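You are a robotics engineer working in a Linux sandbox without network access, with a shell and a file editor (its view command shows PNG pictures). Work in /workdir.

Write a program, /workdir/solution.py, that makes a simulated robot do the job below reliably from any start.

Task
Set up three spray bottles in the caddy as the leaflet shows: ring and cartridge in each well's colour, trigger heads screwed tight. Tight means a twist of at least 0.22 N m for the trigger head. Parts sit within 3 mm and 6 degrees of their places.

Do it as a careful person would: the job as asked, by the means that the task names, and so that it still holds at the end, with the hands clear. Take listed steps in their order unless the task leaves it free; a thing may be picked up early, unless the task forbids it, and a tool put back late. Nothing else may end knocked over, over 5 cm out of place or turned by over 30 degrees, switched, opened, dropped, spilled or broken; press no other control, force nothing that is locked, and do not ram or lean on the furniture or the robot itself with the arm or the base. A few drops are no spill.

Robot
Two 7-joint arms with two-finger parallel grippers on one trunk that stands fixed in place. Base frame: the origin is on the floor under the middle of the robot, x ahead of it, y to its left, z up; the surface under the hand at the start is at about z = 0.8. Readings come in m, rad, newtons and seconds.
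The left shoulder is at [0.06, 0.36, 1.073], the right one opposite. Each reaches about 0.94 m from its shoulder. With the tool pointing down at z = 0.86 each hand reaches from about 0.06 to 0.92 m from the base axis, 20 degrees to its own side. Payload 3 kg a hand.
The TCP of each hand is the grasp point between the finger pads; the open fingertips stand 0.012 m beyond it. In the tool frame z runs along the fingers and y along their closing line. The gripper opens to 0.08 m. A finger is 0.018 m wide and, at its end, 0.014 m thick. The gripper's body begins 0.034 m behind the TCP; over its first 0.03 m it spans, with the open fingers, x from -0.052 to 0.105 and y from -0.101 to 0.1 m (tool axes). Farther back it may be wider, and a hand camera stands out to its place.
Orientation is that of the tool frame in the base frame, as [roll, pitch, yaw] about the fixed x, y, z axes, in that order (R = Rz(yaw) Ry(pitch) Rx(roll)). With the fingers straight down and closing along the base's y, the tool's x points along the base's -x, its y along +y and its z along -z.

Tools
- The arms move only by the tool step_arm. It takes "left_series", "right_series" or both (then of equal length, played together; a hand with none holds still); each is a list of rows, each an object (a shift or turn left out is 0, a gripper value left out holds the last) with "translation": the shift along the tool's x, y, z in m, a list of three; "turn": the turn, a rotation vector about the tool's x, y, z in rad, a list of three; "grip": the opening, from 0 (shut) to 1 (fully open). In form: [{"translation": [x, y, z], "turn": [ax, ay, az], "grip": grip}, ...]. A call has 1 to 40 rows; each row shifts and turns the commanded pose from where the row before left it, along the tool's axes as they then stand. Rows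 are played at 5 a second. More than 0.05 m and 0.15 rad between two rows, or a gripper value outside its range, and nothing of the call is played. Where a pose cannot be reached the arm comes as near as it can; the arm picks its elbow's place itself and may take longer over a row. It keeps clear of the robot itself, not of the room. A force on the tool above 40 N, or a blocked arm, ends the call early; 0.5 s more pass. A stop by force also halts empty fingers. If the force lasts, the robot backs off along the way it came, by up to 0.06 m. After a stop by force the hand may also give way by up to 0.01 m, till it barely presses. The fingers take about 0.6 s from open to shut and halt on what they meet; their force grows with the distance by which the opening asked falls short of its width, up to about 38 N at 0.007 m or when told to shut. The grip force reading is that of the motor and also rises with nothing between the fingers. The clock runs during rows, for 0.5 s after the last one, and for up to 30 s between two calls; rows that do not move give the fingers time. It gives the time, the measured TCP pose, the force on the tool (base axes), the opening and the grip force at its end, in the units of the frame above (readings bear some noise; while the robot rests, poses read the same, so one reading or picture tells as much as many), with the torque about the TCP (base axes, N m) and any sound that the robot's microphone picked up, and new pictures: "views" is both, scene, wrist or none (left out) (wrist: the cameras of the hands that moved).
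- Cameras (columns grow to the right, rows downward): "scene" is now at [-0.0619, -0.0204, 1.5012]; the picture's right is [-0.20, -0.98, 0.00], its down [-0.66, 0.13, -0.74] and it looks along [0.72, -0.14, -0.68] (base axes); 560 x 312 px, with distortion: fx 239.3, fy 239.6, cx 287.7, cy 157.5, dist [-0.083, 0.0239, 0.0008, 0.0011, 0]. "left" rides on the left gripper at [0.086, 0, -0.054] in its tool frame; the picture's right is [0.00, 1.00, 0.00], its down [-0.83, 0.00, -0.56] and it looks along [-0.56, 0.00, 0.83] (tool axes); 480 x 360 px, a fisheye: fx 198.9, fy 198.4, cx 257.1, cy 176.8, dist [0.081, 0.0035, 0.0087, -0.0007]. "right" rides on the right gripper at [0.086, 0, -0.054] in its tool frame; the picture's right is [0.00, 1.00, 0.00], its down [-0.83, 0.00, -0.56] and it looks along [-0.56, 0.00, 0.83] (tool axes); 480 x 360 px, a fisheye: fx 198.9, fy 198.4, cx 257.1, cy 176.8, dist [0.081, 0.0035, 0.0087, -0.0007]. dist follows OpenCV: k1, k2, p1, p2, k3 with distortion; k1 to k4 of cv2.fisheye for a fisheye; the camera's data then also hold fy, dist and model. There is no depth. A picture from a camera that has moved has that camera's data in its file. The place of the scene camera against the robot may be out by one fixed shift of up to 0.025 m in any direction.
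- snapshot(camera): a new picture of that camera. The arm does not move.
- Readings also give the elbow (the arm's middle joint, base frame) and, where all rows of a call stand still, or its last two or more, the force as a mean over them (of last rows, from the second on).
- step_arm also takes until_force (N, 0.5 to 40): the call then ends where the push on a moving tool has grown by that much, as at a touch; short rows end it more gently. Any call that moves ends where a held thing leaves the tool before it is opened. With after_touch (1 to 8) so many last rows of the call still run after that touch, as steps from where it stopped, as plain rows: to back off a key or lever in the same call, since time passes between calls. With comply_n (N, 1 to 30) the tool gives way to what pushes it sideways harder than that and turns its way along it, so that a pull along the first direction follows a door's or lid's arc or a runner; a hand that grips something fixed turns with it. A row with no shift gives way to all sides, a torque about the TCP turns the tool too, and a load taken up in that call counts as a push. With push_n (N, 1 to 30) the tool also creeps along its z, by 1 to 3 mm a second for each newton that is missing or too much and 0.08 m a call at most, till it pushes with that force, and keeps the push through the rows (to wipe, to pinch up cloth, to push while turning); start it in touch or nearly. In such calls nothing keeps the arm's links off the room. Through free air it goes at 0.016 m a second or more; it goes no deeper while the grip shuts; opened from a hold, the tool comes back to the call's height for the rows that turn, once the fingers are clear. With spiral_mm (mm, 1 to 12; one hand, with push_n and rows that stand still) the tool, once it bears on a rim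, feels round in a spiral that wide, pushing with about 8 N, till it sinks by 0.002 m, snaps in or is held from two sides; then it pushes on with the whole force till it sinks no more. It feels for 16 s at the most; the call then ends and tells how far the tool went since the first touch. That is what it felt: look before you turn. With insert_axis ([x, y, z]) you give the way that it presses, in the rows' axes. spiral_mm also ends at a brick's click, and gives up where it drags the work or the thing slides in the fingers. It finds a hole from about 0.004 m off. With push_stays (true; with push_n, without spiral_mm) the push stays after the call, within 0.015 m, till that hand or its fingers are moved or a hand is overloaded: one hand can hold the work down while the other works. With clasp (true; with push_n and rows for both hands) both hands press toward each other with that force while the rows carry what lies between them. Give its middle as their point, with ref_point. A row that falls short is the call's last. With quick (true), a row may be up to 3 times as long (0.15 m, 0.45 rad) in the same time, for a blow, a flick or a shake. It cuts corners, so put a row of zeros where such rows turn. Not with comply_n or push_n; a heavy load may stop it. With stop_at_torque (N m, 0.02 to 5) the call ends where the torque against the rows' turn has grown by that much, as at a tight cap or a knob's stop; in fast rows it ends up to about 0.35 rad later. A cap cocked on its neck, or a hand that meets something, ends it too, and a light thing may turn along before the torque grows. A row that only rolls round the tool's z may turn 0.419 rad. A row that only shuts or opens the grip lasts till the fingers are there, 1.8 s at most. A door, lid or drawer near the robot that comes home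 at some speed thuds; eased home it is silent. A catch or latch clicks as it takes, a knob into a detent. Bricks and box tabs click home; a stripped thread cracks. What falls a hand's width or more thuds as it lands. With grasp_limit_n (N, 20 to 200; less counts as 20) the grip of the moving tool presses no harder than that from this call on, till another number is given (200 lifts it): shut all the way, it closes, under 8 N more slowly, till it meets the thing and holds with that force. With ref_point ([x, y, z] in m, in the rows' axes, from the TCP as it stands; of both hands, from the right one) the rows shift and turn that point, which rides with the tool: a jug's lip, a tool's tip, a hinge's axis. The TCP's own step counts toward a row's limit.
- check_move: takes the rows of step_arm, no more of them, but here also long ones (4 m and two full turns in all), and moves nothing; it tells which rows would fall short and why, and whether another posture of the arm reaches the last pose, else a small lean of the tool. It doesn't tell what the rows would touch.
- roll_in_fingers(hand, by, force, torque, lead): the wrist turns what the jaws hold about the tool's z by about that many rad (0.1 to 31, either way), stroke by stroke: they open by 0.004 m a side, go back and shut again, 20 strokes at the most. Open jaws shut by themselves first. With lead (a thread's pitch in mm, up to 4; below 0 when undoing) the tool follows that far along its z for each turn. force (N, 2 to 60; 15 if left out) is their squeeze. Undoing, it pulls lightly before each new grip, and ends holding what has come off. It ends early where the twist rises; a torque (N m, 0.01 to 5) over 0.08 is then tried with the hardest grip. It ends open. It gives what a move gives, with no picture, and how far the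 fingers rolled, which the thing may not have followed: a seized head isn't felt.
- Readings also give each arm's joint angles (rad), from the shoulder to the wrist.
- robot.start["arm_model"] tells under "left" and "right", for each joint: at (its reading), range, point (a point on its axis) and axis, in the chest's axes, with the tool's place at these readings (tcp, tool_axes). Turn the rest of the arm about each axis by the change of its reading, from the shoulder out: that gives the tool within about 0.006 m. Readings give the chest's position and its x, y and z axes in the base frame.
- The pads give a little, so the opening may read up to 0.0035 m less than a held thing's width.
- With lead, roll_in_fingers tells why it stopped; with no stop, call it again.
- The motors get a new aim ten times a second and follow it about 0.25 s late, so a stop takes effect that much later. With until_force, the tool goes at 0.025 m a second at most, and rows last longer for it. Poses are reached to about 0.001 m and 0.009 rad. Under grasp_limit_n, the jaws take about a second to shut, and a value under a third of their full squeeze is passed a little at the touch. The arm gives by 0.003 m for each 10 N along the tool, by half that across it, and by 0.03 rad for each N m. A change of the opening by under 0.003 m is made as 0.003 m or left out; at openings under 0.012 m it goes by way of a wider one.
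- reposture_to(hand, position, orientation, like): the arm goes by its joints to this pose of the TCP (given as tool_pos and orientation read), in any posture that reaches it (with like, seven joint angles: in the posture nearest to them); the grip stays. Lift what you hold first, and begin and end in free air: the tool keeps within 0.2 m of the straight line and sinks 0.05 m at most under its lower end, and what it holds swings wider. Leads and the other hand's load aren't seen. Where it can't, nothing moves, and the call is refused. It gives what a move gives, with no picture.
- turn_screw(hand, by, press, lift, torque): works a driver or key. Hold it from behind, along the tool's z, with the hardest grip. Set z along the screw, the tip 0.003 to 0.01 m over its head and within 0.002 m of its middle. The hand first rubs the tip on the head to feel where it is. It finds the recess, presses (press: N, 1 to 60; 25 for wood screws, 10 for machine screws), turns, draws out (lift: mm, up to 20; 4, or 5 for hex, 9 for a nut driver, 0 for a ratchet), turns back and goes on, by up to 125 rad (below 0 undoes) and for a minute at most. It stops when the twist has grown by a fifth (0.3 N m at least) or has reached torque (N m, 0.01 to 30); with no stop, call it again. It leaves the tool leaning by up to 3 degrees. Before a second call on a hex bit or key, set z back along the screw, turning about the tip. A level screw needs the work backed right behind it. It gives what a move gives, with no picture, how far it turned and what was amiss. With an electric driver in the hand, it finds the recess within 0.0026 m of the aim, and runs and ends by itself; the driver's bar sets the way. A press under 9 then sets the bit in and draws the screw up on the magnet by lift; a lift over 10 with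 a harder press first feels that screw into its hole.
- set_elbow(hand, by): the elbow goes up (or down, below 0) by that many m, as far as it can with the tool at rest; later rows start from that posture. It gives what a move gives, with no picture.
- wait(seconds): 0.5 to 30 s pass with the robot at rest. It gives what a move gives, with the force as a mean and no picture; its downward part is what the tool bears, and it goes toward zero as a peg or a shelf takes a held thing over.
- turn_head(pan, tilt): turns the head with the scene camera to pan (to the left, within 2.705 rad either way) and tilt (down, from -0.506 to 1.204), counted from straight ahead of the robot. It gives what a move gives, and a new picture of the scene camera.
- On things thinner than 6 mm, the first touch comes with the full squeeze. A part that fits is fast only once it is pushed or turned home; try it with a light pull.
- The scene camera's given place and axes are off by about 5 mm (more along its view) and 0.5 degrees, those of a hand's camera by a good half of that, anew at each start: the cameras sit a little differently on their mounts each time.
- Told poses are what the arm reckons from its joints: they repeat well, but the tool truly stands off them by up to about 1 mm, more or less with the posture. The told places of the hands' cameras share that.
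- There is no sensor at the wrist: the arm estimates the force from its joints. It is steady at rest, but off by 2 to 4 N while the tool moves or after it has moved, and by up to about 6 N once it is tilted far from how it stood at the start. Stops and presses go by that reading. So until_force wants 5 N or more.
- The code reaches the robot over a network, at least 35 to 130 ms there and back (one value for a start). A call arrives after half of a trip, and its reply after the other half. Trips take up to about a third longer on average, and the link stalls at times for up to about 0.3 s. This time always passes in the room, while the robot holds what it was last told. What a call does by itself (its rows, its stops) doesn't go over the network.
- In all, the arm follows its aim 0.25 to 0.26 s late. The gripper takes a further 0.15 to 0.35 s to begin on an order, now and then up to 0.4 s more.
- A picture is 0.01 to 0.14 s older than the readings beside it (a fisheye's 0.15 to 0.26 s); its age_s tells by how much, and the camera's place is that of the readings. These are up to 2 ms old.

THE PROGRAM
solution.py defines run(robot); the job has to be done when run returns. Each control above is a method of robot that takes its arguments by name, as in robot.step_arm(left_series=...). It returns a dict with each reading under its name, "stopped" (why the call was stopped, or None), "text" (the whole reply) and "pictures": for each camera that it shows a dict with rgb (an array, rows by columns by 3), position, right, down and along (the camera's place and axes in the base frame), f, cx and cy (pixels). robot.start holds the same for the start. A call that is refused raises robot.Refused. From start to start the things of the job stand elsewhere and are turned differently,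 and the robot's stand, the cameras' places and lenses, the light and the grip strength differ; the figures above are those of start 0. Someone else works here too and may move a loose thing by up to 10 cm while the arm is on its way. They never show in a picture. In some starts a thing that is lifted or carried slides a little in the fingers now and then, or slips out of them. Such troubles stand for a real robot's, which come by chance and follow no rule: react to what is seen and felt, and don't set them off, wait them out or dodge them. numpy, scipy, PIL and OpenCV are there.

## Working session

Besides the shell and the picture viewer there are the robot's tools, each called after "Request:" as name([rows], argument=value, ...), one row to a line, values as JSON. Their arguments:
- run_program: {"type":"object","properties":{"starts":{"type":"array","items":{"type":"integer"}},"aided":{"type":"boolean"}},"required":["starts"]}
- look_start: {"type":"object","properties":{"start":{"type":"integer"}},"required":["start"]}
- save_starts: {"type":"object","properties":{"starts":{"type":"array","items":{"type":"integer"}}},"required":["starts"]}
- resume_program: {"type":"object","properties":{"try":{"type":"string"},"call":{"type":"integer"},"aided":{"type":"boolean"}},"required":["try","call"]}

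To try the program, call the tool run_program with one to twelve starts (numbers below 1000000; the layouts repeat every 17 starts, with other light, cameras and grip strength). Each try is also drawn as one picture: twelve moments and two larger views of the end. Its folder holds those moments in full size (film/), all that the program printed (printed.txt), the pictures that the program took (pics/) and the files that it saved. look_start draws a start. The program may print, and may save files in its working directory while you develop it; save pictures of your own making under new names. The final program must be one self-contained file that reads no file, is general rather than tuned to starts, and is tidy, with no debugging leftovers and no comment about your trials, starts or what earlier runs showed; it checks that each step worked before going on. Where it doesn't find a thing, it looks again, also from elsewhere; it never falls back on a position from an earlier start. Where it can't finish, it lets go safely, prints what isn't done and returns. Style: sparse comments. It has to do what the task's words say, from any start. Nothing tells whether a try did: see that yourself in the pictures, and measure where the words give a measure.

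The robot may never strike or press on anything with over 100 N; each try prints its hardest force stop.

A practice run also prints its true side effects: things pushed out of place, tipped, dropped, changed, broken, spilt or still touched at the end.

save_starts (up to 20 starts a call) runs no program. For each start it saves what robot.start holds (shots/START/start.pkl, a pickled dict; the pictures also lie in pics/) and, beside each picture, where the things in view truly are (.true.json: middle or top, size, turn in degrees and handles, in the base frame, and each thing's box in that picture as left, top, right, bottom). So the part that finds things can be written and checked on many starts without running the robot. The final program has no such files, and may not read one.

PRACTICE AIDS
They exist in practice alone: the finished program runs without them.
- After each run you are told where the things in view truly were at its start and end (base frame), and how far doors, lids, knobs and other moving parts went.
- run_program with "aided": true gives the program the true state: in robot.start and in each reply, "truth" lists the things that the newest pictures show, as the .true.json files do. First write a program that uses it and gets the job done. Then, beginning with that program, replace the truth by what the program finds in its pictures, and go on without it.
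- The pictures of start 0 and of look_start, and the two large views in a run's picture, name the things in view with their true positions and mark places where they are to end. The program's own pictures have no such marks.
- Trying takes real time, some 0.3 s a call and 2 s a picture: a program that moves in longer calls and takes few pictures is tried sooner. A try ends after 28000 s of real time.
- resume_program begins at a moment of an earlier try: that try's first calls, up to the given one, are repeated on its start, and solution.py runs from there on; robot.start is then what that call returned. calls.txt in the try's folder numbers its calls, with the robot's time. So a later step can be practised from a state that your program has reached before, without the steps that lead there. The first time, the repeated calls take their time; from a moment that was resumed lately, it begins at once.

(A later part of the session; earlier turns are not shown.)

Request:
run_program(starts=[0,11,7,14,4,13], aided=true)

```text
start 0: the program ran to its end; ended at 1108 s after 532 calls; force stops 0; side effects: none; picture: runs/026_start0/film.png
truly, at the start (base frame, m): square bottle middle [0.708, 0.218, 0.87], turned 151.0 degrees; red code ring middle [0.638, -0.525, 0.816], turned -102.0 degrees; red refill cartridge middle [0.762, -0.319, 0.836], turned 104.0 degrees; square bottle middle [0.782, 0.032, 0.87], turned -8.0 degrees; blue code ring middle [0.846, -0.381, 0.818], turned -4.0 degrees; blue refill cartridge middle [0.782, -0.368, 0.836], turned 179.0 degrees; square bottle middle [0.828, 0.172, 0.87], turned -155.0 degrees; green code ring middle [0.748, -0.507, 0.818], turned 48.0 degrees; green refill cartridge middle [0.564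, -0.09, 0.836], turned 172.0 degrees; trigger head middle [0.872, 0.093, 0.836], turned -99.0 degrees; trigger head middle [0.583, -0.27, 0.836], turned 68.0 degrees; trigger head middle [0.819, -0.186, 0.836], turned 145.0 degrees; bottle caddy middle [0.685, -0.13, 0.833], turned -90.0 degrees; bottle caddy leaflet middle [0.709, 0.513, 0.933], turned -77.0 degrees; bottle caddy board middle [0.72, -0.13, 0.863], turned -90.0 degrees
truly, at the end (base frame, m): square bottle middle [0.686, -0.13, 0.874], turned -5.0 degrees; red code ring middle [0.686, -0.029, 0.908], turned 69.0 degrees; red refill cartridge middle [0.686, -0.03, 0.911], turned 24.0 degrees; square bottle middle [0.686, -0.23, 0.874], turned -95.0 degrees; blue code ring middle [0.686, -0.129, 0.908], turned 67.0 degrees; square bottle middle [0.686, -0.03, 0.874], turned -179.0 degrees; green code ring middle [0.686, -0.23, 0.908], turned 98.0 degrees; trigger head middle [0.782, -0.135, 0.827], turned -6.0 degrees; trigger head middle [0.673, -0.13, 0.904], turned -89.0 degrees; trigger head middle [0.673, -0.23, 0.904], turned -87.0 degrees
truly, parts that move: blue trigger turns from 0 (shut) to 30 (open) degrees: -0 at the start, -0 to -0 on the way, -0 at the end; left double base unit door turns from 0 (shut) to 108 (open) degrees: 0 at the start, 0 to 0 on the way, 0 at the end; top drawer slides from 0 (shut) to 475 (open) mm: 0 at the start, 0 to 0 on the way, 0 at the end; right double base unit door turns from 0 (shut) to 108 (open) degrees: 0 at the start, 0 to 0 on the way, 0 at the end; kitchen cleaner trigger turns from 0 (shut) to 20 (open) degrees: -0 at the start, -0 to -0 on the way, -0 at the end
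Trying again: the head does not come out of its post.
Trying again: the right arm cannot move there (it found no way there; nothing moved).
Trying again: the right arm cannot move there (it found no way there; nothing moved).
Trying again: the right arm cannot move there (it found no way there; nothing moved).
Trying again: the right arm cannot move there (it found no way there; nothing moved).
Trying again: the right arm was stopped (stopped (right hand): the held thing left the tool; the commanded pose is now the measured one).
Not done: head of the red well.

start 11: the program ran to its end; ended at 1285 s after 654 calls; force stops 0; side effects: caddy pod0 on the floor; picture: runs/026_start11/film.png
truly, at the start (base frame, m): square bottle middle [0.583, -0.19, 0.87], turned -51.0 degrees; red code ring middle [0.889, -0.372, 0.815], turned 143.0 degrees; red refill cartridge middle [0.571, -0.277, 0.836], turned 79.0 degrees; square bottle middle [0.706, 0.136, 0.87], turned -118.0 degrees; blue code ring middle [0.782, -0.597, 0.818], turned -103.0 degrees; blue refill cartridge middle [0.874, -0.555, 0.836], turned 25.0 degrees; square bottle middle [0.71, 0.015, 0.87], turned 143.0 degrees; green code ring middle [0.611, -0.618, 0.818], turned -179.0 degrees; green refill cartridge middle [0.906, -0.286, 0.812], turned -88.0 degrees; trigger head middle [0.814, 0.069, 0.836], turned -115.0 degrees; trigger head middle [0.771, -0.236, 0.836], turned 67.0 degrees; trigger head middle [0.57, -0.368, 0.836], turned 54.0 degrees; bottle caddy middle [0.685, -0.23, 0.833], turned -90.0 degrees; bottle caddy leaflet middle [0.67, 0.428, 0.933], turned -82.0 degrees; bottle caddy board middle [0.72, -0.23, 0.863], turned -90.0 degrees
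truly, at the end (base frame, m): square bottle middle [0.677, -0.33, 0.874], turned 0.0 degrees; red code ring middle [0.677, -0.131, 0.908], turned -62.0 degrees; red refill cartridge middle [0.468, -0.347, 0.024], turned 162.0 degrees; square bottle middle [0.677, -0.13, 0.874], turned 90.0 degrees; blue code ring middle [0.677, -0.23, 0.908], turned -11.0 degrees; blue refill cartridge middle [0.676, -0.23, 0.911], turned 94.0 degrees; square bottle middle [0.677, -0.23, 0.874], turned 180.0 degrees; green code ring middle [0.677, -0.33, 0.908], turned 13.0 degrees; green refill cartridge middle [0.906, -0.286, 0.812], turned -88.0 degrees; trigger head middle [0.806, 0.071, 0.836], turned -115.0 degrees; trigger head middle [0.643, -0.509, 0.836], turned 21.0 degrees; trigger head middle [0.562, -0.379, 0.836], turned 57.0 degrees
truly, parts that move: blue nozzle turns from 0 (shut) to 90 (open) degrees: 0 at the start, 0 to 0 on the way, 0 at the end; blue trigger turns from 0 (shut) to 30 (open) degrees: -0 at the start, -0 to -0 on the way, -0 at the end; kitchen cleaner trigger turns from 0 (shut) to 20 (open) degrees: -0 at the start, -0 to -0 on the way, -0 at the end; left double base unit door turns from 0 (shut) to 108 (open) degrees: 0 at the start, 0 to 0 on the way, 0 at the end; top drawer slides from 0 (shut) to 475 (open) mm: 0 at the start, 0 to 0 on the way, 0 at the end; right double base unit door turns from 0 (shut) to 108 (open) degrees: 0 at the start, 0 to 0 on the way, 0 at the end
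Trying again: the head has swung in the fingers.
Trying again: the head has swung in the fingers.
Trying again: the head has swung in the fingers.
Trying again: the hand met something on its way to the red ring.
Trying again: the green ring is no longer where it was.
Trying again: the blue ring is no longer where it was.
Trying again: the red cartridge is no longer where it was.
Trying again: the hand met something on its way to the green cartridge.
Trying again: the hand met something on its way to the green cartridge.
Trying again: the hand met something on its way to the green cartridge.
Trying again: the hand met something on its way to the green cartridge.
Trying again: the hand met something on its way to the green cartridge.
Not done: cartridge of the red well, cartridge of the green well, head of the red well, head of the blue well, head of the green well.

start 7: the program ran to its end; ended at 1153 s after 543 calls; force stops 0; side effects: none; picture: runs/026_start7/film.png
truly, at the start (base frame, m): square bottle middle [0.652, 0.059, 0.87], turned 98.0 degrees; red code ring middle [0.454, -0.319, 0.816], turned 11.0 degrees; red refill cartridge middle [0.485, -0.59, 0.836], turned -49.0 degrees; square bottle middle [0.534, 0.079, 0.87], turned -120.0 degrees; blue code ring middle [0.774, -0.553, 0.818], turned -162.0 degrees; blue refill cartridge middle [0.723, -0.482, 0.836], turned -151.0 degrees; square bottle middle [0.763, -0.212, 0.87], turned 104.0 degrees; green code ring middle [0.614, -0.657, 0.818], turned -77.0 degrees; green refill cartridge middle [0.718, -0.698, 0.812], turned -171.0 degrees; trigger head middle [0.474, -0.236, 0.836], turned 70.0 degrees; trigger head middle [0.702, -0.314, 0.836], turned -82.0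 degrees; trigger head middle [0.78, -0.413, 0.836], turned -100.0 degrees; bottle caddy middle [0.585, -0.28, 0.833], turned -90.0 degrees; bottle caddy board middle [0.62, -0.28, 0.863], turned -90.0 degrees; bottle caddy leaflet middle [0.629, 0.345, 0.933], turned -89.0 degrees; measuring jug middle [0.925, 0.1, 0.872], turned 110.0 degrees
truly, at the end (base frame, m): square bottle middle [0.585, -0.379, 0.874], turned 84.0 degrees; red code ring middle [0.586, -0.179, 0.908], turned -12.0 degrees; red refill cartridge middle [0.587, -0.179, 0.911], turned -67.0 degrees; square bottle middle [0.587, -0.179, 0.874], turned -96.0 degrees; blue code ring middle [0.585, -0.279, 0.908], turned -161.0 degrees; square bottle middle [0.586, -0.279, 0.874], turned 85.0 degrees; green code ring middle [0.585, -0.379, 0.908], turned -98.0 degrees; trigger head middle [0.572, -0.38, 0.904], turned -89.0 degrees; trigger head middle [0.573, -0.18, 0.904], turned -89.0 degrees; trigger head middle [0.573, -0.28, 0.904], turned -89.0 degrees
truly, parts that move: blue trigger turns from 0 (shut) to 30 (open) degrees: -0 at the start, -0 to -0 on the way, -0 at the end; blue nozzle turns from 0 (shut) to 90 (open) degrees: 0 at the start, 0 to 0 on the way, 0 at the end; top drawer slides from 0 (shut) to 475 (open) mm: 0 at the start, 0 to 0 on the way, 0 at the end; kitchen cleaner trigger turns from 0 (shut) to 20 (open) degrees: -0 at the start, -0 to -0 on the way, -0 at the end; left double base unit door turns from 0 (shut) to 108 (open) degrees: 0 at the start, 0 to 0 on the way, 0 at the end; right double base unit door turns from 0 (shut) to 108 (open) degrees: 0 at the start, 0 to 0 on the way, 0 at the end
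Trying again: the green cartridge is no longer where it was.
Trying again: the green cartridge is not where it was put.
Trying again: the head has swung in the fingers.
Trying again: the head is not where it was put.
Trying again: the head is no longer where it was.
All three bottles are set up.

start 14: the program ran to its end; ended at 408 s after 176 calls; force stops 0; side effects: none; picture: runs/026_start14/film.png
truly, at the start (base frame, m): square bottle middle [0.416, -0.118, 0.87], turned 83.0 degrees; red code ring middle [0.526, -0.458, 0.818], turned 45.0 degrees; red refill cartridge middle [0.419, -0.332, 0.836], turned 67.0 degrees; square bottle middle [0.452, 0.271, 0.825], turned -179.0 degrees; blue code ring middle [0.626, -0.541, 0.818], turned 53.0 degrees; blue refill cartridge middle [0.69, -0.468, 0.836], turned -82.0 degrees; square bottle middle [0.478, 0.089, 0.87], turned -39.0 degrees; green code ring middle [0.436, -0.225, 0.818], turned 171.0 degrees; green refill cartridge middle [0.641, -0.234, 0.836], turned 0.0 degrees; trigger head middle [0.724, -0.276, 0.824], turned -13.0 degrees; trigger head middle [0.611, 0.08, 0.836], turned 161.0 degrees; trigger head middle [0.609, -0.113, 0.836], turned 84.0 degrees; bottle caddy middle [0.535, -0.18, 0.833], turned -90.0 degrees; bottle caddy leaflet middle [0.572, 0.481, 0.933], turned -88.0 degrees; bottle caddy board middle [0.57, -0.18, 0.863], turned -90.0 degrees
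truly, at the end (base frame, m): square bottle middle [0.536, -0.281, 0.874], turned 90.0 degrees; red code ring middle [0.526, -0.458, 0.818], turned 45.0 degrees; red refill cartridge middle [0.419, -0.332, 0.836], turned 67.0 degrees; square bottle middle [0.463, 0.32, 0.825], turned -178.0 degrees; blue code ring middle [0.626, -0.541, 0.818], turned 53.0 degrees; blue refill cartridge middle [0.69, -0.468, 0.836], turned -82.0 degrees; square bottle middle [0.536, -0.179, 0.874], turned -90.0 degrees; green code ring middle [0.436, -0.225, 0.818], turned 171.0 degrees; green refill cartridge middle [0.641, -0.234, 0.836], turned 0.0 degrees; trigger head middle [0.724, -0.276, 0.824], turned -13.0 degrees; trigger head middle [0.611, 0.08, 0.836], turned 161.0 degrees; trigger head middle [0.609, -0.113, 0.836], turned 84.0 degrees
truly, parts that move: blue trigger turns from 0 (shut) to 30 (open) degrees: -0 at the start, -0 to -0 on the way, -0 at the end; kitchen cleaner trigger turns from 0 (shut) to 20 (open) degrees: -0 at the start, -0 to -0 on the way, -0 at the end; top drawer slides from 0 (shut) to 475 (open) mm: 0 at the start, 0 to 0 on the way, 0 at the end; left double base unit door turns from 0 (shut) to 108 (open) degrees: 0 at the start, 0 to 0 on the way, 0 at the end; second drawer slides from 0 (shut) to 475 (open) mm: 0 at the start, 0 to 0 on the way, 0 at the end; third drawer slides from 0 (shut) to 475 (open) mm: 0 at the start, 0 to 0 on the way, 0 at the end; blue nozzle turns from 0 (shut) to 90 (open) degrees: 0 at the start, 0 to 0 on the way, 0 at the end
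Trying again: the right arm cannot move there (it found no way there; nothing moved).
Trying again: the right arm cannot move there (it found no way there; nothing moved).
Trying again: the right arm cannot move there (it found no way there; nothing moved).
Trying again: the right arm cannot move there (it found no way there; nothing moved).
Trying again: the right arm cannot move there (it found no way there; nothing moved).
While finishing: the right arm cannot move there (it found no way there; nothing moved).
Not done: bottle of the red well, ring of the red well, ring of the blue well, ring of the green well, cartridge of the red well, cartridge of the blue well, cartridge of the green well, head of the red well, head of the blue well, head of the green well.

start 4: the program ran to its end; ended at 476 s after 205 calls; force stops 0; side effects: none; picture: runs/026_start4/film.png
truly, at the start (base frame, m): square bottle middle [0.875, 0.009, 0.87], turned -5.0 degrees; red code ring middle [0.565, -0.369, 0.818], turned -40.0 degrees; red refill cartridge middle [0.593, -0.512, 0.836], turned -11.0 degrees; square bottle middle [0.599, 0.005, 0.87], turned 77.0 degrees; blue code ring middle [0.776, -0.346, 0.818], turned -21.0 degrees; blue refill cartridge middle [0.676, -0.551, 0.836], turned 12.0 degrees; square bottle middle [0.715, 0.051, 0.87], turned -99.0 degrees; green code ring middle [0.74, -0.551, 0.818], turned -119.0 degrees; green refill cartridge middle [0.844, -0.443, 0.836], turned -3.0 degrees; trigger head middle [0.716, 0.191, 0.834], turned 80.0 degrees; trigger head middle [0.606, -0.194, 0.836], turned 100.0 degrees; trigger head middle [0.877, -0.175, 0.835], turned -179.0 degrees; bottle caddy middle [0.685, -0.18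, 0.833], turned -90.0 degrees; bottle caddy board middle [0.72, -0.18, 0.863], turned -90.0 degrees; bottle caddy leaflet middle [0.731, 0.484, 0.933], turned -88.0 degrees
truly, at the end (base frame, m): square bottle middle [0.916, 0.008, 0.858], turned -1.0 degrees; red code ring middle [0.565, -0.369, 0.818], turned -40.0 degrees; red refill cartridge middle [0.593, -0.512, 0.836], turned -11.0 degrees; square bottle middle [0.599, 0.005, 0.87], turned 77.0 degrees; blue code ring middle [0.773, -0.346, 0.818], turned -21.0 degrees; blue refill cartridge middle [0.676, -0.551, 0.836], turned 13.0 degrees; square bottle middle [0.715, 0.051, 0.87], turned -99.0 degrees; green code ring middle [0.737, -0.551, 0.818], turned -118.0 degrees; green refill cartridge middle [0.872, -0.455, 0.823], turned 73.0 degrees; trigger head middle [0.708, 0.199, 0.834], turned 74.0 degrees; trigger head middle [0.606, -0.194, 0.836], turned 100.0 degrees; trigger head middle [0.898, -0.141, 0.842], turned 170.0 degrees
truly, parts that move: blue trigger turns from 0 (shut) to 30 (open) degrees: -0 at the start, -0 to -0 on the way, -0 at the end; kitchen cleaner trigger turns from 0 (shut) to 20 (open) degrees: -0 at the start, -0 to -0 on the way, -0 at the end; top drawer slides from 0 (shut) to 475 (open) mm: 0 at the start, 0 to 0 on the way, 0 at the end
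Trying again: the fingers missed the head.
Trying again: the right hand was stopped or lost its part on the way up.
Trying again: the right arm was stopped (stopped (right hand): the held thing left the tool; the commanded pose is now the measured one).
Trying again: the head slipped out of the fingers.
Trying again: the hand met something on its way to the head.
Not done: bottle of the red well, bottle of the blue well, bottle of the green well, ring of the red well, ring of the blue well, ring of the green well, cartridge of the red well, cartridge of the blue well, cartridge of the green well, head of the red well, head of the blue well, head of the green well.

start 13: the program ran to its end; ended at 1080 s after 481 calls; force stops 0; side effects: none; picture: runs/026_start13/film.png
truly, at the start (base frame, m): square bottle middle [0.433, 0.137, 0.87], turned 89.0 degrees; red code ring middle [0.458, -0.303, 0.818], turned 156.0 degrees; red refill cartridge middle [0.557, -0.423, 0.836], turned 120.0 degrees; square bottle middle [0.413, -0.006, 0.87], turned 23.0 degrees; blue code ring middle [0.479, -0.559, 0.818], turned 20.0 degrees; blue refill cartridge middle [0.574, -0.561, 0.836], turned -65.0 degrees; square bottle middle [0.532, 0.054, 0.87], turned -26.0 degrees; green code ring middle [0.431, -0.458, 0.818], turned -44.0 degrees; green refill cartridge middle [0.703, -0.55, 0.836], turned -7.0 degrees; trigger head middle [0.668, -0.11, 0.836], turned 140.0 degrees; trigger head middle [0.654, 0.026, 0.836], turned 51.0 degrees; trigger head middle [0.648, -0.293, 0.836], turned -175.0 degrees; bottle caddy middle [0.535, -0.18, 0.833], turned -90.0 degrees; bottle caddy board middle [0.57, -0.18, 0.863], turned -90.0 degrees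; bottle caddy leaflet middle [0.526, 0.471, 0.933], turned -83.0 degrees
truly, at the end (base frame, m): square bottle middle [0.537, -0.079, 0.874], turned 85.0 degrees; red code ring middle [0.537, -0.079, 0.908], turned -58.0 degrees; red refill cartridge middle [0.537, -0.079, 0.911], turned 76.0 degrees; square bottle middle [0.536, -0.179, 0.874], turned -5.0 degrees; blue code ring middle [0.536, -0.178, 0.908], turned 33.0 degrees; blue refill cartridge middle [0.537, -0.178, 0.911], turned -86.0 degrees; square bottle middle [0.536, -0.279, 0.874], turned -5.0 degrees; green code ring middle [0.536, -0.279, 0.908], turned 7.0 degrees; green refill cartridge middle [0.536, -0.279, 0.911], turned -44.0 degrees; trigger head middle [0.523, -0.179, 0.904], turned -91.0 degrees; trigger head middle [0.522, -0.279, 0.904], turned -89.0 degrees; trigger head middle [0.524, -0.079, 0.904], turned -89.0 degrees; bottle caddy leaflet middle [0.526, 0.471, 0.933], turned -83.0 degrees
truly, parts that move: blue nozzle turns from 0 (shut) to 90 (open) degrees: 0 at the start, 0 to 0 on the way, 0 at the end; blue trigger turns from 0 (shut) to 30 (open) degrees: -0 at the start, -0 to -0 on the way, -0 at the end; left double base unit door turns from 0 (shut) to 108 (open) degrees: 0 at the start, 0 to 0 on the way, 0 at the end; top drawer slides from 0 (shut) to 475 (open) mm: 0 at the start, 0 to 0 on the way, 0 at the end; right double base unit door turns from 0 (shut) to 108 (open) degrees: 0 at the start, 0 to 0 on the way, 0 at the end; kitchen cleaner trigger turns from 0 (shut) to 20 (open) degrees: -0 at the start, -0 to -0 on the way, -0 at the end
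Trying again: the fingers missed the blue ring.
Trying again: the head has swung in the fingers.
Trying again: the head has swung in the fingers.
All three bottles are set up.
```

```bash
cd /workdir; ls; wc -l src/*; ls runs | tail -20; cat build.sh
```

```text
__pycache__
ba.log
ba.pkl
ba.py
ba2.pkl
both.sh
build.sh
dev.py
dims.py
ed.py
ex
fing.pkl
hook.py
lay
m1.log
m2.log
mk.py
mk2.py
mock.py
pics
pl.py
route1.pkl
route7.pkl
runs
shots
solution.py
src
src_022
src_023
start0
t1.py
t10.py
t11.py
t12.py
t13.py
t14.py
t15.py
t16.py
t17.py
t18.py
t19.py
t2.py
t20.py
t21.py
t22.py
t23.py
t24.pkl
t24.py
t25.py
t26.py
t27.py
t28.py
t29.py
t3.py
t30.py
t4.py
t5.py
t6.py
t7.py
t8.py
t9.py
tr.py
v
vw.py
  277 src/a_geom.py
  191 src/b_vision.py
  224 src/c_search.py
  154 src/d_arm.py
  313 src/e_plan.py
   90 src/f_rig.py
  106 src/g_scene.py
  217 src/h_eyes.py
  424 src/i_job.py
 1996 total
021_start10
021_start16
022_start10
022_start16
022_start5
022_start8
023_start10
023_start13
023_start16
023_start5
023_start6
023_start8
024_start6
025_start6
026_start0
026_start11
026_start13
026_start14
026_start4
026_start7
cd /workdir; cat src/*.py > solution.py; [ "$1" = final ] || cat hook.py >> solution.py; python -m py_compile solution.py
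```

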